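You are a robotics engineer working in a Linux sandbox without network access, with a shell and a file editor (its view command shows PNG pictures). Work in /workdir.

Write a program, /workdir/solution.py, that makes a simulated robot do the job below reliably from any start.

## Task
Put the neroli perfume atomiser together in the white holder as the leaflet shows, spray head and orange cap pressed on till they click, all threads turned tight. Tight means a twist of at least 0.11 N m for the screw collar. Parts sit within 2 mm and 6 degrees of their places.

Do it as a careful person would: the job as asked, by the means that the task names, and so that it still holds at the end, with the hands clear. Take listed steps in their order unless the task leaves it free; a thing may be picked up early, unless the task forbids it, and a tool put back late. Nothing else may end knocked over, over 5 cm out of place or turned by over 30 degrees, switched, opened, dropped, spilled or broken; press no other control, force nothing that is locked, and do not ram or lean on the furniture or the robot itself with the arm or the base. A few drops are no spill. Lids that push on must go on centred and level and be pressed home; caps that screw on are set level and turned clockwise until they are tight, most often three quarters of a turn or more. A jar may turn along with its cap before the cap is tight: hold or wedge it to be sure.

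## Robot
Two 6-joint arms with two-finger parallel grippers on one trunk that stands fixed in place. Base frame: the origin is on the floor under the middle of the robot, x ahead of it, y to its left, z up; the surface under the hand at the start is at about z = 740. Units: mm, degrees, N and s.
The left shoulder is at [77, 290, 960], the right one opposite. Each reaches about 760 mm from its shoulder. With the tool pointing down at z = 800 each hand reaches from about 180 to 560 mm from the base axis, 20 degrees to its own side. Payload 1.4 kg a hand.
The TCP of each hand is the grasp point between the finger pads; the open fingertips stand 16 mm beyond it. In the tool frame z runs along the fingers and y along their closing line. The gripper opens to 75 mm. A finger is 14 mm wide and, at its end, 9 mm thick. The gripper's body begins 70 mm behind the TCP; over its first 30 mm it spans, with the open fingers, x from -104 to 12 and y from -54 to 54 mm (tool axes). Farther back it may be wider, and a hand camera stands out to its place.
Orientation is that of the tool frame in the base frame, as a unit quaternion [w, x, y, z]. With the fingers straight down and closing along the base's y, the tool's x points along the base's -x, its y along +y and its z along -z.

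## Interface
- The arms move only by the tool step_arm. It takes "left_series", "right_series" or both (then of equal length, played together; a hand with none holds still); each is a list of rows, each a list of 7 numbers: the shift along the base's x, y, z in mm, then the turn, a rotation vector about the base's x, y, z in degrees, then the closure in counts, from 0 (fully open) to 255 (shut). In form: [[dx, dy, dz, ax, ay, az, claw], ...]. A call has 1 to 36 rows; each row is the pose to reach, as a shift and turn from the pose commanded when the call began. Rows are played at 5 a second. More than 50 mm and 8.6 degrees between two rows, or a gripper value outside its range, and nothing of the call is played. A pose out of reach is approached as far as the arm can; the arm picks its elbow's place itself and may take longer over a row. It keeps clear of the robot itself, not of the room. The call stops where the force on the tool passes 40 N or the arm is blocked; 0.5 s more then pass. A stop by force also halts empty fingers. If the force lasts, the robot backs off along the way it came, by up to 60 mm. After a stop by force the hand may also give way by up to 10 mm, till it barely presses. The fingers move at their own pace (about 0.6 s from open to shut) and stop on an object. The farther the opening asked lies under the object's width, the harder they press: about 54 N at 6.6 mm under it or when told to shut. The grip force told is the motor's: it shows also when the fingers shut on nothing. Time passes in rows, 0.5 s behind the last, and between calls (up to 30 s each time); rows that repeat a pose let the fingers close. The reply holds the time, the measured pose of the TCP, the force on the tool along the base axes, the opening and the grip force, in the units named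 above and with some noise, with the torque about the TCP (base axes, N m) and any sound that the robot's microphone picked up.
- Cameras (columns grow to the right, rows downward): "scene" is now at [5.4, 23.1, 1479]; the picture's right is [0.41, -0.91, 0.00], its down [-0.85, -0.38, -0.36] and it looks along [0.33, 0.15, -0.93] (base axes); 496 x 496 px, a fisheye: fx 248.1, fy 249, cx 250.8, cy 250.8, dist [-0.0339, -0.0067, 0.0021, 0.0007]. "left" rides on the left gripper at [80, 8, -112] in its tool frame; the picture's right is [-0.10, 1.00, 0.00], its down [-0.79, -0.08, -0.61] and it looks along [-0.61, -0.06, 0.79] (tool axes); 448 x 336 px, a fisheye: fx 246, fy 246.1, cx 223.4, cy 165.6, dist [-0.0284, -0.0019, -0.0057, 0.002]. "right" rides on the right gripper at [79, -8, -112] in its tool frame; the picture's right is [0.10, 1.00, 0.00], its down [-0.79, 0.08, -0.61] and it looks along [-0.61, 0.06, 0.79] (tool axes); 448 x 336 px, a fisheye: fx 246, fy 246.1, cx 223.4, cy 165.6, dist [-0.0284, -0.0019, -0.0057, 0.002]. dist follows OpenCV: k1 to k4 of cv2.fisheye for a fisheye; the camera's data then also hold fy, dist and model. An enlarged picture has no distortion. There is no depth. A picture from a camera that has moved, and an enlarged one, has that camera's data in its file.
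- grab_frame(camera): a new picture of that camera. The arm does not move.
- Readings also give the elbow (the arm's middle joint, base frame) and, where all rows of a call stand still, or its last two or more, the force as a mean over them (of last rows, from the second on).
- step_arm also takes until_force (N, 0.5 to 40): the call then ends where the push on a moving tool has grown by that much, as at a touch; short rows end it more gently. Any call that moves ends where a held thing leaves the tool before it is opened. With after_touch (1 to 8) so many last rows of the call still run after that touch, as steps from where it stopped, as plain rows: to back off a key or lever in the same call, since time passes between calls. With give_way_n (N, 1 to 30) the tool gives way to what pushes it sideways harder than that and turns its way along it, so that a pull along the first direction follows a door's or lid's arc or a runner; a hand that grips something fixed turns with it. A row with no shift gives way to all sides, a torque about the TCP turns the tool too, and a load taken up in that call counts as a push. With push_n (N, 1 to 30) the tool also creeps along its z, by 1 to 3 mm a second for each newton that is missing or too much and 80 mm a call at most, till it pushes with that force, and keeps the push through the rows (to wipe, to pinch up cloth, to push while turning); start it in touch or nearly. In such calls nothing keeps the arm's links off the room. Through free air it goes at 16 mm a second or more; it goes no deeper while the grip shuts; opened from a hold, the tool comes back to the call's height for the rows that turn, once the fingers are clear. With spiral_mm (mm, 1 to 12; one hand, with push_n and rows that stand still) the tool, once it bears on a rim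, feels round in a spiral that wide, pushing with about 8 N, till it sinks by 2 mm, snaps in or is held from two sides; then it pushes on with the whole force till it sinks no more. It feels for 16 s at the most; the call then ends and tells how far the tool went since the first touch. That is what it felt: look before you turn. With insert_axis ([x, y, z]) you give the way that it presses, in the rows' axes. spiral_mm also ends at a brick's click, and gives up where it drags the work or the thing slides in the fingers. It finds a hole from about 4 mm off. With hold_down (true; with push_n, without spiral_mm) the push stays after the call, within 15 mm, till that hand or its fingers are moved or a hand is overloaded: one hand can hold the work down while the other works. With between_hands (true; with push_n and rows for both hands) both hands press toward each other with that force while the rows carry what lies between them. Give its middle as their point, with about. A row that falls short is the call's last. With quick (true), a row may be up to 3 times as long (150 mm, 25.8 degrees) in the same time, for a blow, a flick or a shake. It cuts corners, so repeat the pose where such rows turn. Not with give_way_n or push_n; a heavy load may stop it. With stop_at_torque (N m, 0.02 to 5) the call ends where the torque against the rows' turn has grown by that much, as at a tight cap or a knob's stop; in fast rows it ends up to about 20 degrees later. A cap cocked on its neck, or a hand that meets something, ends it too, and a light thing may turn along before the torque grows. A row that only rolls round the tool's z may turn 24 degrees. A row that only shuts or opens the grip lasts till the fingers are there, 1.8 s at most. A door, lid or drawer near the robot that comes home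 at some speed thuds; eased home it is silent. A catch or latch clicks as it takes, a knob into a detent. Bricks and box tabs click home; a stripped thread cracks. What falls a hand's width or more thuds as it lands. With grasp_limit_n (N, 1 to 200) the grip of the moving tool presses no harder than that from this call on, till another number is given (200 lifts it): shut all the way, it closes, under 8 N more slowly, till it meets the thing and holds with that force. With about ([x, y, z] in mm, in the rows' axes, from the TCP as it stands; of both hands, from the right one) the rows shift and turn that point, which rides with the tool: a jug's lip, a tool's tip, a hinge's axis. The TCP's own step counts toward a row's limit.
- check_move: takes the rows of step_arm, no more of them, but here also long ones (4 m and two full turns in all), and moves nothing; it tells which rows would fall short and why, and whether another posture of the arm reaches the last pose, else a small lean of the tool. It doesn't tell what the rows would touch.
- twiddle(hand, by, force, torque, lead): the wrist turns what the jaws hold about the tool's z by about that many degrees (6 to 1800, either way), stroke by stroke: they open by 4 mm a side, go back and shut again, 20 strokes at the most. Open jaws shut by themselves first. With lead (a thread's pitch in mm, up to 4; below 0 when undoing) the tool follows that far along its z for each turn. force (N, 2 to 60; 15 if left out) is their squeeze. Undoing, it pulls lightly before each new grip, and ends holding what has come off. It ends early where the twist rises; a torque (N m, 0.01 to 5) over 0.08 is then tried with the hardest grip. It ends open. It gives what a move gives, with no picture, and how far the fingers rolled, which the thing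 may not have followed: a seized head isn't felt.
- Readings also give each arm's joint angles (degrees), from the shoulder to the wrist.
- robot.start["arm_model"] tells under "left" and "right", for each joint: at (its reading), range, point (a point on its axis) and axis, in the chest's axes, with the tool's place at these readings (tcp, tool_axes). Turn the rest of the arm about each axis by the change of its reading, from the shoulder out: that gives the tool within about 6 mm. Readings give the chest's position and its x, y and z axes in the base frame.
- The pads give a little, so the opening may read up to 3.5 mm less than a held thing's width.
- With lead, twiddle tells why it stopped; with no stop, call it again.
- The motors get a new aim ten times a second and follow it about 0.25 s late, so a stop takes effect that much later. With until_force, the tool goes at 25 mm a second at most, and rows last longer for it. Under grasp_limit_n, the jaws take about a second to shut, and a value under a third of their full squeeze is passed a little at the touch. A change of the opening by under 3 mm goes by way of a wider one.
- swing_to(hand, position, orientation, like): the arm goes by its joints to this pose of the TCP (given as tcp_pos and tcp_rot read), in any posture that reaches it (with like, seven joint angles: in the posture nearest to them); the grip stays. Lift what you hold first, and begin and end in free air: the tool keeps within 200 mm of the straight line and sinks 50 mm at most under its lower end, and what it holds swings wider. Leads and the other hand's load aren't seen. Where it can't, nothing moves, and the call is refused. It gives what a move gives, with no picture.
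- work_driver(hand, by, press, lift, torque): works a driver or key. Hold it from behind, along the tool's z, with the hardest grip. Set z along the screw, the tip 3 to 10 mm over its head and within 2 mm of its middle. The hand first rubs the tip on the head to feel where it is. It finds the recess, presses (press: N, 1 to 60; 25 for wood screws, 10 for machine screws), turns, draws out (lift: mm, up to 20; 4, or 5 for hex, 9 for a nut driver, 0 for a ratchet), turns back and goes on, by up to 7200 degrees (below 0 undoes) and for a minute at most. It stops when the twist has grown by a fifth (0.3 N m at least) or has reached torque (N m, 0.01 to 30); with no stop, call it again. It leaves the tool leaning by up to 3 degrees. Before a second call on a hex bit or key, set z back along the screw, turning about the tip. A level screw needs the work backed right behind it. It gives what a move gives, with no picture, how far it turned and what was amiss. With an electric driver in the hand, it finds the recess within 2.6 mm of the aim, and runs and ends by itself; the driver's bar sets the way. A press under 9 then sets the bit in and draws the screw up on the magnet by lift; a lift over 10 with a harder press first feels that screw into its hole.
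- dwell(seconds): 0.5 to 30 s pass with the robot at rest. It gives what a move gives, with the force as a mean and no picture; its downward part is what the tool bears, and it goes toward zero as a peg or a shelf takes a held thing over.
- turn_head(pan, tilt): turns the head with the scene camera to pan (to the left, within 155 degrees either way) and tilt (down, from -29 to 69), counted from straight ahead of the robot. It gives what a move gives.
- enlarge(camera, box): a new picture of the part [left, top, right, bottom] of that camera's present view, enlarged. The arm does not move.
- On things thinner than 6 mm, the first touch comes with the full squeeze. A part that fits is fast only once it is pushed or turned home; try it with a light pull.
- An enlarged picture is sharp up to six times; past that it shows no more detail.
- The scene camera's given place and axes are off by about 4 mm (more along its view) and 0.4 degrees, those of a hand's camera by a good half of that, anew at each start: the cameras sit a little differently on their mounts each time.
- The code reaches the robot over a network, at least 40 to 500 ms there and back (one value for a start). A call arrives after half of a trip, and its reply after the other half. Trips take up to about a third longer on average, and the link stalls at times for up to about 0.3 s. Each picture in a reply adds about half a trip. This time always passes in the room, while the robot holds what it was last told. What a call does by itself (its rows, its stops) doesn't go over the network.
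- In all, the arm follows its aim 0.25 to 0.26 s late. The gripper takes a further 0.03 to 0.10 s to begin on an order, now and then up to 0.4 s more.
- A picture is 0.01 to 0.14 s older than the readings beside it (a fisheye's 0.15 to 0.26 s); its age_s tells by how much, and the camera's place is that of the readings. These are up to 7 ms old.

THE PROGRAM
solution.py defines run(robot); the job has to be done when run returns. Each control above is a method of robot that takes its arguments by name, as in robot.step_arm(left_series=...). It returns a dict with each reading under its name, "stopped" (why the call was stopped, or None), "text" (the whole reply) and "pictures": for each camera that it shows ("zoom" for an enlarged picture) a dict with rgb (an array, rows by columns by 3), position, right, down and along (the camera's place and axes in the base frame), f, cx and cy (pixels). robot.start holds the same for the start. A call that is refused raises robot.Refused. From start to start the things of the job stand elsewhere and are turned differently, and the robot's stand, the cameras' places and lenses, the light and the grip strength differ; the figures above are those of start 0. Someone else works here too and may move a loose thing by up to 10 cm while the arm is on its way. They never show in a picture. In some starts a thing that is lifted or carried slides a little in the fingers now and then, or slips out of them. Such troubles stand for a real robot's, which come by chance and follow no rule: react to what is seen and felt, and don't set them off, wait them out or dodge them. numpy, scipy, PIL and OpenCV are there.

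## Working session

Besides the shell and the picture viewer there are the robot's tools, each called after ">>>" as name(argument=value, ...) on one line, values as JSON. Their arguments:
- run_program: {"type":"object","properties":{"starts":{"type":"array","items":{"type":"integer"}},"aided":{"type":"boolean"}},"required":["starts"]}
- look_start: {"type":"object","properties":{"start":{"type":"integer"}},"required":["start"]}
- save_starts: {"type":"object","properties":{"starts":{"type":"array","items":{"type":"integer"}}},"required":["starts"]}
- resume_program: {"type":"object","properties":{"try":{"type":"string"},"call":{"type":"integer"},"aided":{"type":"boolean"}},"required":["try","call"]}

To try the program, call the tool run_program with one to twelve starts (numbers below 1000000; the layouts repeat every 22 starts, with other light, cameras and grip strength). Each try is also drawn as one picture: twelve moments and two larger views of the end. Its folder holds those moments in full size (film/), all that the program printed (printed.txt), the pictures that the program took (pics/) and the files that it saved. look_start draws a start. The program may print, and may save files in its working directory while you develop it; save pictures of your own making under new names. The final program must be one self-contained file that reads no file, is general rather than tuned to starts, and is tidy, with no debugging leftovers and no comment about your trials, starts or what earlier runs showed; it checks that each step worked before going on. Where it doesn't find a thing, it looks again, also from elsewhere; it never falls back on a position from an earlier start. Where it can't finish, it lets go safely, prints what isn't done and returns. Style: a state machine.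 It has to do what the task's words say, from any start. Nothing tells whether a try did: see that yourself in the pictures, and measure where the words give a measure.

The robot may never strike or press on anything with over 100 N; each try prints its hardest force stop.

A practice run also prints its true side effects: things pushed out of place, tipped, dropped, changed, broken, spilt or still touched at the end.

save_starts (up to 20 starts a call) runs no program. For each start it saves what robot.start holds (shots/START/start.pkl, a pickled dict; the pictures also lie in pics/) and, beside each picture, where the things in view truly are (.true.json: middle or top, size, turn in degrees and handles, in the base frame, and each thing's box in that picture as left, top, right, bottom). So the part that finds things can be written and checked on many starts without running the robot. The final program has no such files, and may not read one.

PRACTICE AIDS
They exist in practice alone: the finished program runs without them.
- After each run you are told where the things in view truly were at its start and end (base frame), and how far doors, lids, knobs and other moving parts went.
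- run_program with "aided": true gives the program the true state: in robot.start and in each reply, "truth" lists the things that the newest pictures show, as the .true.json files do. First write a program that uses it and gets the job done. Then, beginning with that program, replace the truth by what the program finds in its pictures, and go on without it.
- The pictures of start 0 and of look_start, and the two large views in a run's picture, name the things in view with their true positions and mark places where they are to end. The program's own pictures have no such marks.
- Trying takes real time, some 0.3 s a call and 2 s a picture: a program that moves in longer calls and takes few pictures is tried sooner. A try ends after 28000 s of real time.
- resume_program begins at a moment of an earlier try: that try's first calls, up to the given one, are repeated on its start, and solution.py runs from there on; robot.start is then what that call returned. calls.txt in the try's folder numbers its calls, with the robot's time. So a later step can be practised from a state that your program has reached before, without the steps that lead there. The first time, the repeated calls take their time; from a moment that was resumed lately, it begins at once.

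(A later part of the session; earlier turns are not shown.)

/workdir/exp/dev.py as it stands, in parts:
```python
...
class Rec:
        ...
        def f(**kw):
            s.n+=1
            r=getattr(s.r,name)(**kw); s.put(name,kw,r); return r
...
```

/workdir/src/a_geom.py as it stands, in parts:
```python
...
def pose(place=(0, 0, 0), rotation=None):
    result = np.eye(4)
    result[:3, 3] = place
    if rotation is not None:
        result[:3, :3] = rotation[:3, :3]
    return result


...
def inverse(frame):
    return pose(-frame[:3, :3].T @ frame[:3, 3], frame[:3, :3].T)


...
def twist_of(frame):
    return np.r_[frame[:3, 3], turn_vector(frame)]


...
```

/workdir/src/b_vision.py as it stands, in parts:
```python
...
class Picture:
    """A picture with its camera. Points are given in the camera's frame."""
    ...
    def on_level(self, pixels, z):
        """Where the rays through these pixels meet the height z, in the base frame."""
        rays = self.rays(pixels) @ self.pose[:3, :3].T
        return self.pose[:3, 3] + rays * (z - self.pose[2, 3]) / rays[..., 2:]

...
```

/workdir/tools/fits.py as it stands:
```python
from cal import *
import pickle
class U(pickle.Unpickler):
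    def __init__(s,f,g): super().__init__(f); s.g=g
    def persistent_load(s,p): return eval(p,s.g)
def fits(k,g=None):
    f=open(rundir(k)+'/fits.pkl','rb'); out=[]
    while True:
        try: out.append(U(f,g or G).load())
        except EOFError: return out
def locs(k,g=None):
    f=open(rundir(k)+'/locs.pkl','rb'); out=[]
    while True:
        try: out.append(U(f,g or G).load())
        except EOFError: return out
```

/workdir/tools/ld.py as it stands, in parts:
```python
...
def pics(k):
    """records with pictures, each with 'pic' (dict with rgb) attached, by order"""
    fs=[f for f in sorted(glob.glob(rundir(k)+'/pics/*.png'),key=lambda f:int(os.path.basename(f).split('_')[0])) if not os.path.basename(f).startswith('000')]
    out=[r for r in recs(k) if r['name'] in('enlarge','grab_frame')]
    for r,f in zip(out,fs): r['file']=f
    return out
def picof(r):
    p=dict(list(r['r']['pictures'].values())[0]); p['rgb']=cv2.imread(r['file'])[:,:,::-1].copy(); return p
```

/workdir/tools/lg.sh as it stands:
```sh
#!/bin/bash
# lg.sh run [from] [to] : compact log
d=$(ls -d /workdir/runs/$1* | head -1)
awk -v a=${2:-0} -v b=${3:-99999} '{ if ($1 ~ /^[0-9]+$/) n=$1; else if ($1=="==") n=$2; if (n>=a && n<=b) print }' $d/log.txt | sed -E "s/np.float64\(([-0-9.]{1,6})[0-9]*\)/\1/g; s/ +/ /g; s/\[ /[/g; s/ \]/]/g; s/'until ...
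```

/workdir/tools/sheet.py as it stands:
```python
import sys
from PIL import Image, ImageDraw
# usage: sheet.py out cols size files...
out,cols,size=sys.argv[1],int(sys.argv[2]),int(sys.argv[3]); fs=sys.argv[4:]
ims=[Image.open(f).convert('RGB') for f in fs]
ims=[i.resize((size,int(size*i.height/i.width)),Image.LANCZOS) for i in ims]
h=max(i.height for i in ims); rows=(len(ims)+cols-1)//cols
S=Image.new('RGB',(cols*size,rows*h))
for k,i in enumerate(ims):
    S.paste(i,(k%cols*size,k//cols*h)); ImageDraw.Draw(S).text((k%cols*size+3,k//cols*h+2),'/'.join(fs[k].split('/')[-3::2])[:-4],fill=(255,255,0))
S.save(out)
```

```bash
cd /workdir; for s in 5 6 7 10 12; do echo "-- $s"; tools/lg.sh 014_start$s | awk '/screw collar t=/{p=1} /release collar/{p=0} p' | grep -E "^strokes|stop_at| 4x|^stroke True" | grep -B1 -A12 -E "stopped|0\.1[5-9]\] w|0\.[2-9][0-9]*\] w" | tail -9 | cut -c1-200; tools/lg.sh 014_start$s | grep -E "^strokes|^placed|^pressed|^inserted|^plan|TROUBLE|NOT" | cut -c1-90 | tr '\n' ';'; echo; done
```

```text
-- 5
 214 r 26x[5. -3.8 -4.6 -1.5 2.9 -150.2 255.] {'stop_at_torque': 0.13} -> [388.5 -279.7 838.7] F[2.9 0.8 1.4] T[-0.03, 0.04, 0.21] w22.4 g27.1
 215 r 4x[-0.8 1.5 -0.5 0.1 0.1 -2. 255.] -> [388.3 -279. 838.4] F[-0.2 -0.7 1.2] T[0.0, -0.05, 0.17] w22.4 g26.9
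 216 r 4x[0.1 -0.2 -0. -0. 0.1 -3.5 255.] -> [388.6 -278.9 838.4] F[0.4 -0.1 1.9] T[0.02, -0.06, 0.11] w22.4 g26.7
 217 r 4x[0.1 -0.2 -0. -0. 0.1 -3.5 255.] -> [388.8 -279.3 838.3] F[0.7 -0.1 0.3] T[0.01, -0.01, 0.09] w22.3 g26.2
 218 r 4x[0.1 0.4 0.1 0.1 0.1 -3.5 255.] -> [388.8 -279.4 838.3] F[-0.3 -0.1 0.5] T[0.06, -0.05, 0.01] w22.2 g24.8
 219 r 4x[2.5 -0.5 0.9 -0.1 -0.2 -3.5 255.] -> [389.2 -280.1 838.1] F[-1.1 0.6 -0.1] T[0.01, 0.0, 0.14] w22.1 g24.3
 220 r 4x[0.2 -0.2 0.3 -0. -0. -3.5 255.] -> [389.4 -280.2 838.1] F[0.8 0.2 -0.3] T[0.02, -0.02, 0.16] w22.1 g24.1
 221 r 4x[-2.7 0.1 -1.3 0. 0.4 -3.5 255.] -> [389.2 -280.3 838.1] F[1.5 0.3 0.6] T[-0.03, 0.0, 0.22] w21.8 g25.1
stroke True 0.22 51.40 -160.0 [385.0, -279.0, 826.0]
plan 2.88 right 15 407.03 315.09;inserted [0.4 -0.7 -19.7 -0.5 -0.1 0.2] pump [117.5 -124.9];placed flask -19.91;plan 2.74 right 22 -0.00 369.09;inserted [2.3 -0.1 60.6 0.2 0.4 -35.7] pump [123.3 -124.2];placed pump 62.09;plan 1.37 right 15 24.00 369.09;inserted [0.3 0.4 57.3 0. 0.3 -60.1] pump [0.8 0.7];strokes 8 80.12 -69.87;placed collar 51.72;plan 2.60 right 15 48.00 369.09;inserted [-0.3 0.1 79.5 0.5 -2.1 -84.3] pump [0.6 -0.4];pressed 12 True;placed spray head 75.67;plan 1.38 right 15 335.99 369.09;inserted [1.4 -0.8 52.7 -0.5 -0.5 -11.5] pump [0.6 -0.4];pressed 12 True;placed orange cap 52.08;
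-- 6
 265 r 26x[-1. -4. -7.2 2.3 -0.2 -150.1 255.] {'stop_at_torque': 0.13} -> [459.2 -354.7 839.8] F[0.3 -0.2 0.6] T[-0.05, -0.07, 0.02] w22.6 g21.8
 272 r 26x[-0.7 -7.2 -6.9 2.4 -0.4 -149.9 255.] {'stop_at_torque': 0.13} -> [458.3 -353.2 838.3] F[0.4 0.1 1.5] T[0.05, -0.07, 0.19] w22.4 g27.5
 273 r 4x[-1.3 2.9 0.2 0.4 0.3 -1.9 255.] -> [457.8 -352.2 838.4] F[-0.5 -0.1 0.3] T[0.03, -0.07, 0.16] w22.4 g27.4
 274 r 4x[1.6 -0.4 -0.8 0. -0.1 -3.5 255.] -> [458.2 -351.9 838.] F[-0.2 -0.8 0.5] T[0.01, -0.08, 0.08] w22.3 g26.4
 275 r 4x[0.2 -0.1 0.6 0. -0.1 -3.5 255.] -> [458.2 -351.9 838.] F[0.6 0.2 1.4] T[0.06, -0.09, 0.03] w22.2 g25.1
 276 r 4x[0.2 -0.1 -0.4 0. 0. -3.5 255.] -> [458.3 -351.9 838.] F[-1.1 0.2 -0.2] T[-0.02, -0.1, 0.16] w22.2 g24.3
 277 r 4x[-0.1 -0. -0.3 0.1 0. -3.5 255.] -> [458.5 -351.8 838.] F[-0.3 -0.6 0.9] T[-0.02, -0.07, 0.28] w22.2 g24.6
stroke True 0.28 50.92 -19.0 [456.0, -350.0, 826.0]
plan 2.21 right 15 324.40 315.26;inserted [0.2 -1.5 -20.1 -0.2 0. -0.1] pump [138.5 -27.5];placed flask -20.13;plan 2.74 right 29 -3.58e-05 357.26;inserted [2.3 -2.5 61.3 -0.5 -1.2 -47.9] pump [140.9 -23.8];placed pump 62.27;plan 1.41 right 15 11.99 357.26;TROUBLE the fingers didn't close on the collar;plan 1.41 right 15 11.99 357.26;TROUBLE the fingers didn't close on the collar;plan 1.41 right 15 12.00 357.26;inserted [0.3 -0.1 57.2 0.2 0.3 -60.] pump [0.5 -0.2];strokes 8 67.59 -82.40;placed collar 50.96;plan 1.41 right 15 11.99 357.26;inserted [0.1 0.1 79.1 -0. -1.1 -60.3] pump [0.4 -0.2];pressed 12 True;placed spray head 74.70;plan 1.52 right 15 323.99 357.26;inserted [1.2 -0.3 53.2 0.1 -0. -12.] pump [0.4 -0.2];pressed 12 True;placed orange cap 52.06;
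-- 7
 206 r 26x[-6.7 -2.8 -5.2 -1.1 3.6 -150. 255.] {'stop_at_torque': 0.13} -> [419.2 -313.7 840.5] F[0.9 -0.3 2.9] T[0.01, -0.08, 0.08] w22.2 g24.9
 213 r 26x[-6.6 -2.3 -5.3 -0.9 4. -150. 255.] {'stop_at_torque': 0.13} -> [417.7 -312.1 838.3] F[0.6 -0.5 1.9] T[-0.02, -0.05, 0.28] w22.1 g25.3
 214 r 4x[-0.9 2.3 0.2 0.4 0.2 -1.4 255.] -> [417.9 -311.4 838.4] F[1.6 1. 1.2] T[0.02, 0.07, 0.31] w22.1 g25.0
stroke True 0.31 50.92 64.0 [421.0, -315.0, 826.0]
plan 4.30 right 15 274.54 314.94;inserted [-0.1 -0.7 -20. -0.3 0.1 0.3] pump [152.8 -23.8];placed flask -20.32;plan 2.06 right 22 11.99 356.94;inserted [0.6 -1.7 60.1 -0.3 -1. -60.4] pump [154.5 -26.9];placed pump 61.33;plan 1.37 right 15 11.99 356.94;inserted [-0.4 0.3 57.1 0.1 0.4 -60.1] pump [-0.2 -0.];strokes 8 73.11 -76.88;placed collar 51.08;plan 1.38 right 15 336.00 356.94;TROUBLE the fingers met something beside the spray head;plan 1.38 right 15 336.00 356.94;TROUBLE the fingers met something beside the spray head;plan 1.38 right 15 336.00 356.94;TROUBLE the fingers met something beside the spray head;plan 1.38 right 15 336.00 356.94;TROUBLE the fingers met something beside the spray head;plan 1.38 right 15 336.00 356.94;TROUBLE the fingers met something beside the spray head;plan 1.38 right 15 336.00 356.94;TROUBLE the fingers met something beside the spray head;
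-- 10
 223 r 26x[1.8 0.1 -5.9 -13. 0.8 -149.3 255.] {'stop_at_torque': 0.13} -> [422.4 -312.6 835.8] F[0.7 0.3 1.1] T[-0.01, -0.06, 0.2] w22.6 g26.1
 224 r 4x[-0.6 2.2 -0.4 -1.8 0.5 -1.8 255.] -> [422.4 -310.7 835.9] F[0. 0.4 1.8] T[0.07, -0.04, 0.14] w22.5 g25.8
 225 r 4x[0.1 0.5 0. -0.1 0. -3.5 255.] -> [422.4 -310.4 835.9] F[-0.9 0.2 1.3] T[0.04, -0.06, 0.07] w22.5 g25.5
 226 r 4x[0.1 -0.1 0. -0.3 0. -3.5 255.] -> [422.7 -309.3 835.6] F[-0.8 -0.6 1.2] T[0.04, -0.07, 0.06] w22.4 g25.3
 227 r 4x[0.1 -0.1 -0. -0.3 0. -3.5 255.] -> [423. -309.6 835.5] F[-1. 0.5 1.6] T[0.03, -0.08, 0.01] w21.9 g24.3
 228 r 4x[0.1 -0.1 -0. -0.3 0. -3.5 255.] -> [423. -309.8 835.8] F[-1. 0.5 1.] T[0.03, -0.1, 0.13] w21.8 g23.2
 229 r 4x[1.8 -0.3 -0.2 -0.3 -0.4 -3.5 255.] -> [423.3 -310.2 835.8] F[-1.6 -0.7 1.] T[0.0, -0.02, 0.17] w22.0 g23.1
 230 r 4x[0.1 -0.1 -0. -0.3 0. -3.5 255.] -> [423.8 -309.8 835.7] F[-1.5 -0.1 0.4] T[-0.02, -0.08, 0.22] w22.0 g24.9
stroke True 0.22 51.40 12.0 [421.0, -315.0, 826.0]
plan 2.55 right 15 336.88 315.35;inserted [0.4 -0.7 -19.6 -0.4 -0.5 -0.1] pump [103.1 -19.4];placed flask -20.46;plan 1.63 right 22 -3.71e-06 357.35;inserted [1.2 -0.7 60.3 0.3 0.2 -47.9] pump [104.4 -19.3];placed pump 61.61;plan 13.49 right 0 311.99 357.35;inserted [0.1 0.5 57.5 0.2 0.4 0.1] pump [0.6 -0.];strokes 8 72.52 -77.47;placed collar 51.22;plan 1.36 right 15 12.00 357.35;inserted [-0.6 -0.6 79.5 0.1 0.7 -59.7] pump [-0.2 -0.9];pressed 12 True;placed spray head 75.68;plan 3.66 right 35 312.00 357.35;plan 34.56 right 45 216.00 357.35;
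-- 12
 210 r 26x[-12.5 0.3 -13.1 -2.7 -2.7 -149.9 255.] {'stop_at_torque': 0.13} -> [466.2 28.1 839.1] F[-0.2 -1.4 1.3] T[-0.02, -0.03, 0.05] w26.4 g23.0
 217 r 26x[-12.1 2.4 -10.7 -3.2 -2.7 -149.5 255.] {'stop_at_torque': 0.13} -> [468.3 27.1 842.4] F[-1. -3. 1.2] T[0.07, -0.03, 0.25] w22.3 g26.0
 218 r 4x[2.6 0.8 2.5 -0.1 0.5 -2.2 255.] -> [468.8 27.5 842.8] F[-2.1 -1.2 1.9] T[0.08, -0.1, 0.26] w22.4 g26.5
stroke True 0.26 51.03 164.0 [470.0, 25.0, 826.0]
plan 7.54 right 45 363.66 359.52;inserted [-0. -1.4 -19.1 -0.4 0. -0.2] pump [134.8 -84.8];placed flask -19.59;plan 6.68 left 45 36.00 329.52;inserted [-0.5 1.4 62.4 1.1 -0.1 -155.4] pump [139.1 -86.];placed pump 62.63;plan 2.34 right 29 12.00 401.52;inserted [-0.4 -0.5 57.2 0.3 0.6 -60.1] pump [-1.3 -1.];strokes 35 113.23 -36.76;placed collar 50.65;plan 13.41 right 45 96.00 401.52;inserted [8.2 -9.1 71.1 2.7 -2.5 -144.] pump [-1.1 0.4];pressed 17 False;inserted [0.3 -0.4 80. -0.1 -1. -144.1] pump [-1. 1.];pressed 12 True;placed spray head 74.79;plan 6.97 right 40 60.00 401.52;inserted [4. -2.4 66.8 0.2 -1.3 -108.2] pump [-1. 1.];inserted [4.4 -2.2 66.5 0.3 0.2 -108.4] pump [-1. 1.];inserted [2.4 -4.3 66.6 0.2 -0.7 -108.5] pump [-1. 1.];inserted [0.3 -0.4 54.1 -0.2 -0.1 -108.7] pump [-1. 1.];pressed 12 True;placed orange cap 52.14;
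```

```bash
cd /workdir; for s in 5 6 7 10 12 0; do echo "-- $s"; tools/lg.sh 014_start$s | grep -E "^stroke " | awk '{printf "%s %s h%s y%s; ", $2,$3,$4,$5}'; echo; done; tools/lg.sh 012 | grep -E "^ [0-9]+ [rl] " | awk '$1>=259 && $1<=276' | cut -c1-170
```

```text
-- 5
False 0.0 h56.24 y105.0; False 0.0 h55.27 y-45.0; False 0.0 h54.02 y166.0; False 0.0 h52.87 y17.0; False 0.0 h51.55 y-132.0; True 0.22 h51.40 y-160.0; 
-- 6
False 0.0 h55.98 y-113.0; False 0.0 h54.99 y98.0; False 0.0 h53.81 y-51.0; False 0.0 h52.43 y161.0; False 0.0 h51.35 y13.0; True 0.28 h50.92 y-19.0; 
-- 7
False 0.0 h56.22 y-30.0; False 0.0 h54.98 y-179.0; False 0.0 h53.85 y31.0; False 0.0 h52.51 y-118.0; False 0.0 h51.53 y93.0; True 0.31 h50.92 y64.0; 
-- 10
False 0.0 h56.82 y-82.0; False 0.0 h55.20 y127.0; False 0.0 h54.10 y-23.0; False 0.0 h52.71 y-172.0; False 0.0 h51.43 y38.0; True 0.22 h51.40 y12.0; 
-- 12
False 0.0 h56.60 y94.0; False 0.0 h55.28 y-56.0; False 0.0 h54.08 y155.0; False 0.0 h52.72 y5.0; False 0.0 h51.54 y-140.0; True 0.26 h51.03 y164.0; 
-- 0
False 0.0 h56.77 y151.0; False 0.0 h55.19 y1.0; False 0.0 h53.84 y-148.0; False 0.0 h52.60 y65.0; False 0.0 h51.39 y-84.0; 
 260 r 2x[6. 3. 6.8 1.6 -2. 1.8 255.] -> [420.1 -316.4 842.9] F[0.8 -0.2 0.9] T[-0.03, 0.03, 0.03] w22.2 g26.4
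 261 r 3x[-0.8 0.2 0.8 1. -0.3 0.3 139.4] -> [418.9 -314.7 841.9] F[0.4 -0.3 0.1] T[-0.01, -0.03, 0.03] w34.1 g0.0
 262 r 24x[-2.1 -1. 1.7 -2.5 -1.8 116.1 139.4] -> [416.7 -316.7 843.2] F[-1.8 0.2 0.] T[-0.01, -0.01, -0.04] w34.1 g0.0
 263 r 1x[1.8 0.7 -1.9 0.1 -0.3 2.1 139.4] -> [419.4 -317. 842.6] F[-0.2 -0.4 0.] T[0.02, -0.02, -0.03] w34.1 g0.0
 264 r 1x[-0.6 0.9 -0.3 -0.1 0. -0.1 139.4] -> [418.8 -315.6 842.] F[1.4 -0.1 -0.2] T[0.0, 0.0, 0.0] w34.1 g0.1
 265 r 3x[0.2 -0.3 0.3 0. -0. -0. 255.] {'grasp_limit_n': 30} -> [418.5 -315.4 842.] F[-0.9 -0.2 -0.2] T[-0.02, 0.01, 0.01] w22.0 g31.8
 266 r 4x[-2.6 -0.6 -9.1 -0.2 1.1 -20.2 255.] -> [420. -315.7 841.3] F[-0.6 -0.7 2.2] T[-0.07, -0.04, 0.23] w22.4 g31.2
 267 r 4x[0.3 -0.5 -0.6 -0.3 -0.4 -20. 255.] -> [421.2 -315.7 840.8] F[-0.9 -0.4 2.4] T[0.02, -0.01, 0.34] w21.9 g29.9
 268 r 4x[-0.8 -0.6 -0.6 -0.1 0. -20. 255.] -> [420.6 -315.9 840.1] F[0.9 0.2 3.8] T[-0.03, 0.01, 0.07] w21.9 g29.0
 269 r 4x[-1.9 -0.6 0.2 -0.2 0.2 -20. 255.] -> [419.8 -315.8 839.2] F[-0.3 1.4 2.4] T[-0.03, -0.01, 0.2] w22.4 g31.8
 270 r 4x[-0.8 -0.5 -0. -0.1 0.1 -20.1 255.] -> [419.8 -315.3 838.6] F[-0.7 0.7 1.5] T[-0.05, -0.05, 0.32] w21.8 g29.9
 271 r 4x[-0.4 -0.3 -0.2 -0.1 0.3 -20.1 255.] -> [419.3 -314.9 838.2] F[-0.9 0.1 1.2] T[-0.03, 0.0, 0.06] w22.1 g29.3
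 274 r 2x[5.2 4. 6.6 2.8 -2. 0.9 255.] -> [419. -314.6 839.1] F[1.5 0.7 0.5] T[-0.08, 0.03, 0.04] w22.1 g29.4
 275 r 3x[-0.5 0.8 0.7 1.4 -0.4 0.2 125.5] -> [416.6 -313.5 838.7] F[0.9 0.6 -0.1] T[-0.01, -0.01, -0.01] w38.2 g0.1
 276 r 4x[1.2 -0.2 39.5 -0. -0.8 -0. 125.5] -> [417.4 -312.3 874.9] F[-0.3 -0.2 0.4] T[-0.02, -0.03, -0.01] w38.2 g0.0
```

```bash
cd /workdir; grep -h "out of reach" runs/014_start10/log.txt runs/014_start0/log.txt | cut -c130-700; echo; tools/lg.sh 014_start1 0 37 | cut -c1-200; echo; tools/lg.sh 014_start7 226 239 | cut -c1-200; echo;  tools/lg.sh 014_start6 152 164 | cut -c1-200
```

```text
9.5 g0.0 right hand out of reach, approached as far as the arm can: row 17 (row 17: joint 4 at its end (1 is at the shoulder); short by 5.0 mm and 0.0 degrees)
ight hand out of reach, approached as far as the arm can: row 1 (row 1: joint 4 at its end (1 is at the shoulder); short by 4.0 mm and 1.0 degrees)
9.6 g0.2 right hand out of reach, approached as far as the arm can: row 16 (row 16: joint 4 at its end (1 is at the shoulder); short by 4.0 mm and 1.0 degrees)
4.8 g0.0 right hand out of reach, approached as far as the arm can: row 16 (row 16: joint 4, 6 at its end (1 is at the shoulder); short by 10.0 mm and 3.0 degrees)
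0.1 right hand out of reach, approached as far as the arm can: row 2 (row 2: joint 6 at its end (1 is at the shoulder); short by 7.0 mm and 2.0 degrees)
2.5 right hand out of reach, approached as far as the arm can: row 1 (row 1: joint 4 at its end (1 is at the shoulder); short by 4.0 mm and 2.0 degrees)

== 0 start flask t=1
 1 l 12x[-68.4 242.9 9.4 0.8 0. 34.4 0.] -> [220. 408.9 1019.6] F[-0.4 -1.4 -1.8] T[0.02, -0.03, 0.04] w74.9 g0.0
 2 r 17x[-101.5 -316.8 57.6 0.3 0. -34.3 0.] -> [220.9 -409.4 1020.3] F[0. -0.1 0.2] T[-0.01, 0.01, -0.01] w75.1 g0.0
 10 locate white holder at [456. 32.] -> (array([461.1, 35.8]), 90) 0.90 None
== 10 survey flask t=24
 16 locate flask at [414. 190.] -> (array([412.6, 196.6]), 72) 0.69 ([421.0, 184.0, 780.0], 72.0, 0)
 17 locate pump stand at [552. 56.] -> (array([555.3, 55.1]), 115) 0.70 ([563.0, 44.0, 781.0], -65.0, 0)
 17 locate pump at [555.3 55.1] -> (array([555.1, 54.8]), 0) 0.88 ([563.0, 44.0, 797.0], -65.0, 0)
 18 locate collar at [290. -112.] -> (array([296. , -113.8]), 0) 0.87 ([306.0, -123.0, 748.0], -130.0, 0)
 19 locate spray head at [586. 230.] -> (array([590.7, 232.8]), 0) 0.27 ([391.0, 36.0, 747.0], -145.0, 0)
 20 locate spray head at [376. 46.] -> (array([381.5, 47.2]), 0) 0.88 ([391.0, 36.0, 747.0], -145.0, 0)
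 21 locate orange cap at [544. -24.] -> (array([543.5, -25.4]), 0) 0.95 ([553.0, -36.0, 761.0], 123.0, 0)
== 21 plan flask t=58
plan 1.89 left 22 341.81 359.90
== 21 anchor flask t=59
 22 l 23x[199.8 -374.9 -133.3 6.4 -21.6 -33.7 0.] -> [418.5 35.1 887.8] F[0.5 0.1 0.6] T[-0.02, 0.05, -0.04] w74.9 g0.0
mount True [-0.7 -0.9 0.7 0.1 0.1 -0.1]
 24 fit white holder s=0.17 n=397 d=[-12. -3.1 7.8 -1.1 0.3 -2.] sig=[17.3 16.2 13.7 2. 1.9 2.] f=489 dist=251
TROUBLE the holder isn't seen
== 24 regain flask t=70
 25 l 3x[0.1 -0.2 -0.1 -0. 0.1 -0.1 0.] -> [418.6 35. 887.8] F[-0.3 0.5 0.6] T[-0.01, 0.0, -0.02] w74.9 g0.1
 26 l 2x[-0.3 0.2 14.6 -0.4 -0.4 0.1 0.] -> [417.9 35.4 895.8] F[0.2 0.8 -0.2] T[-0.01, -0.01, -0.03] w74.9 g0.1
 27 l 3x[0.5 -0. 11.8 -0. -0. -0. 0.] -> [418.9 35.3 908.2] F[-0.9 0.8 -0.9] T[0.01, -0.03, -0.01] w74.9 g0.1
== 27 survey flask t=75
 28 l 24x[-208.7 386.8 109.5 -7. 21.8 38.2 0.] -> [213. 421.7 1022.2] F[0.8 0. 0.1] T[0.02, -0.02, 0.04] w74.9 g0.0
 30 locate flask at [412.6 196.6] -> (array([412.5, 196.5]), 72) 0.68 ([421.0, 184.0, 780.0], 72.0, 0)
 31 locate pump stand at [555.1 54.8] -> (array([555.3, 55.]), 115) 0.70 ([563.0, 44.0, 781.0], -65.0, 0)
 31 locate pump at [555.3 55.] -> (array([555.1, 54.9]), 0) 0.84 ([563.0, 44.0, 797.0], -65.0, 0)
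 32 locate collar at [296. -113.8] -> (array([296. , -113.9]), 0) 0.87 ([306.0, -123.0, 748.0], -130.0, 0)
 33 locate spray head at [381.5 47.2] -> (array([381.5, 47.3]), 0) 0.88 ([391.0, 36.0, 747.0], -145.0, 0)
 34 locate orange cap at [543.5 -25.4] -> (array([543.5, -25.3]), 0) 0.90 ([553.0, -36.0, 761.0], 123.0, 0)
== 34 plan flask t=92
plan 1.89 left 22 341.84 359.90
== 34 anchor flask t=93
 35 l 24x[208.2 -386.1 -134.8 7.5 -21.2 -38.2 0.] -> [419. 35.4 889.6] F[2.1 -2.2 0.] T[0.04, 0.09, -0.07] w74.9 g0.0
mount True [-0.7 -0.9 0.6 0.1 0.1 -0.1]
 37 fit white holder s=0.17 n=392 d=[-11.9 -3.2 7.7 -1.1 0.2 -2.1] sig=[17.3 16.2 13.7 2. 1.9 2.] f=489 dist=252
TROUBLE the holder isn't seen
== 37 regain flask t=103

 227 locate spray head at [291.3 -429.] -> (array([291.3, -429.]), 0) 0.94 ([294.0, -433.0, 747.0], 177.0, 0)
 228 locate orange cap at [383. -537.1] -> (array([383.8, -536.9]), 0) 0.56 ([387.0, -543.0, 761.0], -9.0, 0)
== 228 plan spray head t=537
plan 1.38 right 15 336.00 356.94
== 228 approach spray head t=539
 229 r 3x[0.5 -0. -0.2 -0. 0. 0. 0.] -> [129.3 -490.5 1022.4] F[-0.3 0.5 -0.3] T[0.01, 0.02, 0.02] w74.9 g0.1
 230 r 11x[132.8 71.7 -135.7 -11. -10. 46.8 0.] -> [263.5 -418.9 888.2] F[-0.2 -0.3 1.] T[0.01, 0.01, -0.01] w74.9 g0.1
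 231 fit spray head s=0.68 n=130 d=[-2.2 -1. 0.4 -0.1 0. -0.] sig=[8.2 8.3 1.7 0.4 0.4 8.] f=1164 dist=272
 232 r 5x[27.8 -14.7 -106.7 -0.1 0.1 -0.3 0.] -> [291.5 -434.2 782.4] F[0. 0.3 0.5] T[0.03, 0.01, -0.01] w74.9 g0.1
 233 fit spray head s=0.67 n=240 d=[-0.7 -0.6 0.7 -0.1 0. -0.] sig=[2.6 2.9 1.4 0.4 0.4 2.] f=1301 dist=166
== 233 grasp spray head t=550
 234 r 3x[-0.2 0.6 0.2 0.1 0. 0.3 153.] -> [289.6 -432.1 780.7] F[-0.6 -0.2 0.4] T[0.04, -0.01, 0.02] w50.1 g0.0
 235 r 2x[-1. -1.9 -7.7 -0.3 -0. -0.9 153.] {uf: 12} -> [290.2 -434.5 774.6] F[0. -0.2 -0.1] T[0.03, 0.02, 0.0] w30.0 g0.2
 236 r 2x[0.4 0.8 -6.1 0. -0. 0.2 153.] {uf: 12} -> [290.3 -433.8 768.4] F[0.5 -0.4 -0.5] T[-0.02, 0.04, -0.01] w30.0 g0.0
 237 r 2x[-0.2 -0.3 -6.1 -0. -0. 0.1 153.] {uf: 12} -> [290. -433.3 767.9] F[0.3 0.2 1.] T[0.01, -0.02, 0.0] w30.0 g0.1 right hand out of reach, approached as far as the arm can: row 2 (row 2: the arm
 238 r 2x[-2.3 0.8 -1.6 0.3 0.5 -0. 153.] {uf: 12} -> [287.5 -432.6 767.] F[0.1 -0.8 0.] T[0.0, 0.0, 0.02] w30.0 g0.1
at grasp [2.8 0.3 -5.7 0. 0.6 0.3]
TROUBLE the fingers met something beside the spray head
== 238 regain spray head t=555
 239 r 2x[-0.9 0.4 6.5 -0. -0.1 -0.3 153.] -> [285.6 -431.8 770.4] F[0.8 0.5 -0.3] T[-0.02, 0.0, 0.02] w30.0 g0.2

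 152 locate orange cap at [317.8 -459.6] -> (array([317.8, -459.5]), 0) 0.91 ([306.0, -455.0, 761.0], 60.0, 0)
== 152 plan collar t=298
plan 1.41 right 15 11.99 357.26
== 152 approach collar t=300
 153 r 3x[-0. 0.1 -0.1 0. -0. 0. 0.] -> [106. -481.3 1022.3] F[0.6 0. -0.5] T[0.0, -0.03, 0.01] w74.4 g0.1
 154 r 20x[282. 256.9 -132.9 -8.1 -13.7 82.5 0.] -> [389.1 -224. 890.4] F[-1.4 -0.4 0.4] T[0.03, 0.0, -0.02] w74.4 g0.0
 155 fit collar s=0.83 n=335 d=[-1.3 0.8 0.3 0. -0. -0.] sig=[8.3 8.3 1.6 0.4 0.4 8.] f=1127 dist=274
 156 r 5x[32.5 5.1 -106.1 0.1 0. -0. 0.] -> [418.1 -218.9 786.] F[-1.7 -0.1 0.7] T[-0.01, 0.0, 0.01] w74.4 g0.0
 157 fit collar s=0.78 n=606 d=[-0.3 -0.7 0.1 0. 0.1 0.] sig=[2.8 2.7 1.3 0.4 0.4 2.] f=1281 dist=171
== 157 grasp collar t=313
 158 r 3x[0.3 0.2 1. 0. -0.1 -0. 122.4] -> [419.9 -218.7 786.1] F[-3. 0.4 -0.2] T[0.02, -0.04, -0.01] w49.9 g0.0
 159 r 2x[-4.5 -1.8 -8. -0.1 0.9 -0. 122.4] {uf: 12} -> [418.3 -220.7 779.4] F[-0.1 0.4 0.3] T[-0.03, 0.03, -0.04] w39.9 g0.0
 160 r 2x[-0.3 1. -6.7 0. 0. 0.1 122.4] {uf: 12} -> [417.3 -220.5 773.3] F[-0.6 -0.1 0.6] T[0.02, -0.01, 0.02] w39.9 g0.0
 161 r 2x[-0.1 0.2 -6.1 0. -0. 0.1 122.4] {uf: 12} -> [417.1 -219.6 766.2] F[-0.8 -0.3 1.3] T[-0.03, 0.03, 0.03] w39.9 g0.1
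 162 r 1x[0.1 -0.7 -4.9 -0. -0. -0.1 122.4] {uf: 12} -> [417.1 -220.2 761.3] F[-0.5 -0.1 -0.5] T[-0.03, 0.03, 0.0] w39.9 g0.0
at grasp [0.3 -0.3 1. 0.1 -0.1 0.1]
 163 r 3x[0.1 -0.3 -1.1 -0.1 -0.1 -0.1 255.] {'grasp_limit_n': 26} -> [415.8 -219.7 759.1] F[-1.8 -0.4 0.5] T[0.01, -0.06, 0.02] w26.7 g22.8
TROUBLE the fingers didn't close on the collar
== 163 regain collar t=320
 164 r 3x[-1.3 0.5 -2.2 -0.1 0.2 0.1 109.8] -> [416.5 -219.3 758.9] F[-0.8 -0.5 0.8] T[0.01, 0.0, 0.02] w42.7 g0.0
```

```bash
cd /workdir; grep -h "out of reach" runs/014_start7/log.txt | cut -c130-700 | head -2; tools/lg.sh 014_start7 | grep -E "at grasp|fit spray head" | cut -c1-120 | head; tools/py tools/sheet.py /tmp/a.png 3 500 runs/014_start1/ov_024_0.jpg runs/014_start7/ov_233_0.jpg runs/014_start6/ov_157_0.jpg $(ls runs/014_start4/film/* | sed -n '6p;8p;12p'); tools/lg.sh 014_start4 38 52 | cut -c1-200
```

```text
 0.0] w30.0 g0.1 right hand out of reach, approached as far as the arm can: row 2 (row 2: the arm would meet the robot's body; short by 5.0 mm and 0.0 degrees)
2, -0.03] w29.9 g0.1 right hand out of reach, approached as far as the arm can: row 2 (row 2: the arm would meet the robot's body; short by 4.0 mm and 0.0 degrees)
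at grasp [0.3 -0.8 0. 0.2 -0. -0.3]
at grasp [4.1 0.5 2.1 -0.1 0.9 0.]
at grasp [-1.2 -0.7 -0.5 0.1 -0.2 -0.]
 231 fit spray head s=0.68 n=130 d=[-2.2 -1. 0.4 -0.1 0. -0.] sig=[8.2 8.3 1.7 0.4 0.4 8.] f=1164 dist=272
 233 fit spray head s=0.67 n=240 d=[-0.7 -0.6 0.7 -0.1 0. -0.] sig=[2.6 2.9 1.4 0.4 0.4 2.] f=1301 dist=166
at grasp [2.8 0.3 -5.7 0. 0.6 0.3]
 253 fit spray head s=0.75 n=130 d=[-2.4 -0.6 0.2 -0. 0. -0.] sig=[8.2 8.3 1.6 0.4 0.4 8.] f=1165 dist=274
 256 fit spray head s=0.67 n=242 d=[-0.4 -1.8 0.8 -0.1 0. -0.] sig=[2.6 2.7 1.4 0.4 0.4 2.] f=1309 dist=166
at grasp [-0.1 -0.5 -5. -0. -0.1 -0.]
 278 fit spray head s=0.73 n=130 d=[-2.3 0.3 0.2 -0. 0. -0.] sig=[8.2 8.2 1.5 0.4 0.4 8.] f=1174 dist=274
 38 r 2x[0. 0. -3.4 -0. -0. 0. 51.] {uf: 12} -> [346.6 135.5 819.6] F[0. -0.5 0.7] T[0.02, 0.0, -0.03] w60.2 g0.0
 39 r 2x[-0.1 0.1 -4.8 0. 0. -0.1 51.] {uf: 12} -> [346.5 134.8 813.7] F[-0.9 -1.5 0.] T[0.03, 0.01, -0.03] w60.2 g0.0
 40 r 2x[-0.1 0.1 -5.9 0. 0. -0. 51.] {uf: 12} -> [346.3 135.8 808.9] F[-0.7 -0.2 0.7] T[-0.02, 0.02, -0.02] w60.2 g0.1
 41 r 2x[-0. 0.1 -4.8 0. 0. -0. 51.] {uf: 12} -> [346.7 135.7 803.8] F[-0.7 0.5 0.5] T[-0.02, 0.03, 0.01] w60.2 g0.1
 42 r 2x[-0. 0.1 -5.1 0. 0. -0. 51.] {uf: 12} -> [346.2 136. 798.8] F[0.7 0.2 0.5] T[-0.05, 0.01, 0.02] w60.2 g0.0
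 43 r 1x[0. -0. -0.9 0. 0. -0. 51.] {uf: 12} -> [346. 136. 797.] F[-0.1 -0.3 -0.3] T[0.01, 0.0, 0.02] w60.2 g0.1
at grasp [0.2 0.6 -0.2 -0.1 0.1 -0.]
 44 r 3x[-0.5 0.5 0.1 0. 0.1 0.1 255.] {'grasp_limit_n': 35} -> [346. 135.5 796.2] F[0.2 -0.5 1.3] T[-0.04, 0.05, 0.0] w43.6 g30.3
 45 fit flask s=0.84 n=446 d=[0.3 0.8 1. -0.4 -0. -0.4] sig=[1.3 4.3 2.9 4. 1.2 1.2] f=578 dist=170
== 45 carry flask t=109
 46 r 3x[1.1 2. 21.1 0.6 -0.4 -0. 255.] -> [343.2 130.4 801.1] F[0.7 0.3 -2.1] T[-0.01, -0.01, -0.04] w43.6 g29.8
 47 r 2x[-1.7 -3.5 26.2 -0.7 0.4 -0. 255.] -> [343.1 128.8 830.4] F[2.1 3.3 -1.8] T[0.01, 0.03, -0.02] w43.6 g29.8
 48 r 8x[129.8 -153.4 1.5 1.1 -0.8 -22.1 255.] -> [470.2 -15.7 838.2] F[-0.3 -0.8 1.2] T[0.03, 0.01, 0.05] w0.0 g0.1 stopped in row 8 (right hand): the held thing left the tool
TROUBLE the flask slipped in the fingers
== 48 regain flask t=116
 49 r 3x[3.5 1.8 7.8 0.8 -0.9 0.1 119.] -> [473.8 -15.2 843.] F[0.5 0.3 -0.1] T[-0.01, -0.04, 0.04] w40.0 g0.0
 50 r 2x[4.2 0.8 18.7 0.7 -0.9 -0.1 119.] -> [476.5 -13.7 860.9] F[-1.6 -1.8 -0.4] T[0.06, -0.1, 0.02] w40.0 g0.0
 51 r 3x[-1. -0.1 21.7 -0. 0. 0.1 119.] -> [476.9 -13.5 882.4] F[1.7 0.8 -1.3] T[0.0, 0.0, -0.03] w40.0 g0.1
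 52 r 3x[-1.5 -0.6 18.2 -0.1 0.2 0.1 119.] -> [475.5 -14.6 900.7] F[0.4 0.7 -0.6] T[-0.01, -0.01, -0.03] w40.0 g0.1
== 52 survey flask t=120
```

View /tmp/a.png

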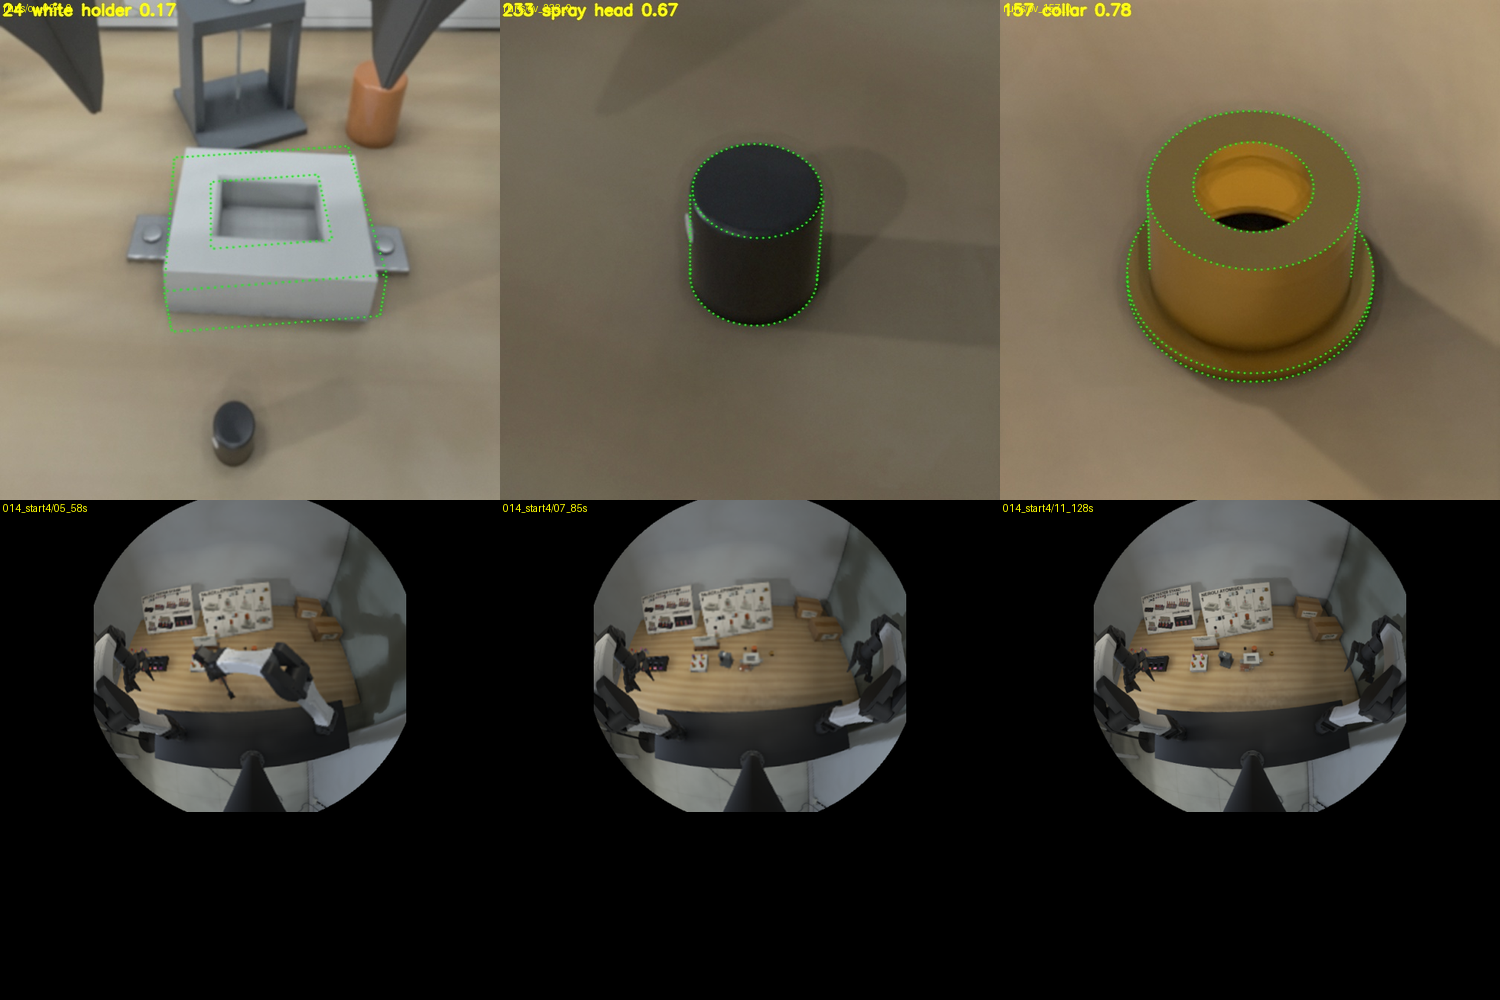

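```bash
cd /workdir
cat > /tmp/v1.py <<'E'
from fits import *
R=pics('013_start0'); P=Picture(picof(R[0])); s=P.width/500
print(P.pose[:3,3])
for z in(840,860,880,893,900): print(z,P.on_level(np.array([(422,452),(428,301),(197,498)])*s,z)[:,:2].ravel(), )
print(P.on_level(np.array([(275,95),(470,248)])*s,740))
for k in (0,4,5,6,7,10,12):
    F=[f for f in fits(f'014_start{k}') if f['spread'][3,3]>1.3 and f['thing']!='white holder']
    print(k,[(f['n'],f['thing'][:4],twist_of(inverse(f['frame'])@f['fit']).round(1).tolist(),round(f['support'],2)) for f in F if f['tag']!='grasp' and (np.abs(twist_of(inverse(f['frame'])@f['fit'])[:5])>[1.5,1.5,1.5,2,2]).any()])
E
tools/py /tmp/v1.py
```

```text
[   9.   -46.1 1493.3]
840 [  57.15 -304.45  168.19 -438.19  164.77 -107.96]
860 [  55.67 -296.54  163.32 -426.19  160.   -106.07]
880 [  54.2  -288.63  158.45 -414.19  155.24 -104.17]
893 [  53.24 -283.49  155.28 -406.39  152.14 -102.94]
900 [  52.73 -280.73  153.57 -402.18  150.47 -102.28]
[[ 610.81 -598.37  740.  ]
 [ 211.66 -605.54  740.  ]]
0 [(132, 'pump', [1.6, -0.2, -0.5, 0.4, 0.9, 0.0], 0.84)]
4 []
5 []
6 []
7 []
10 [(107, 'pump', [0.9, 0.0, -0.4, -0.2, -2.6, 0.0], 0.76)]
12 [(130, 'pump', [-1.6, -1.3, 0.3, -0.5, 0.7, 0.0], 0.69)]
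```

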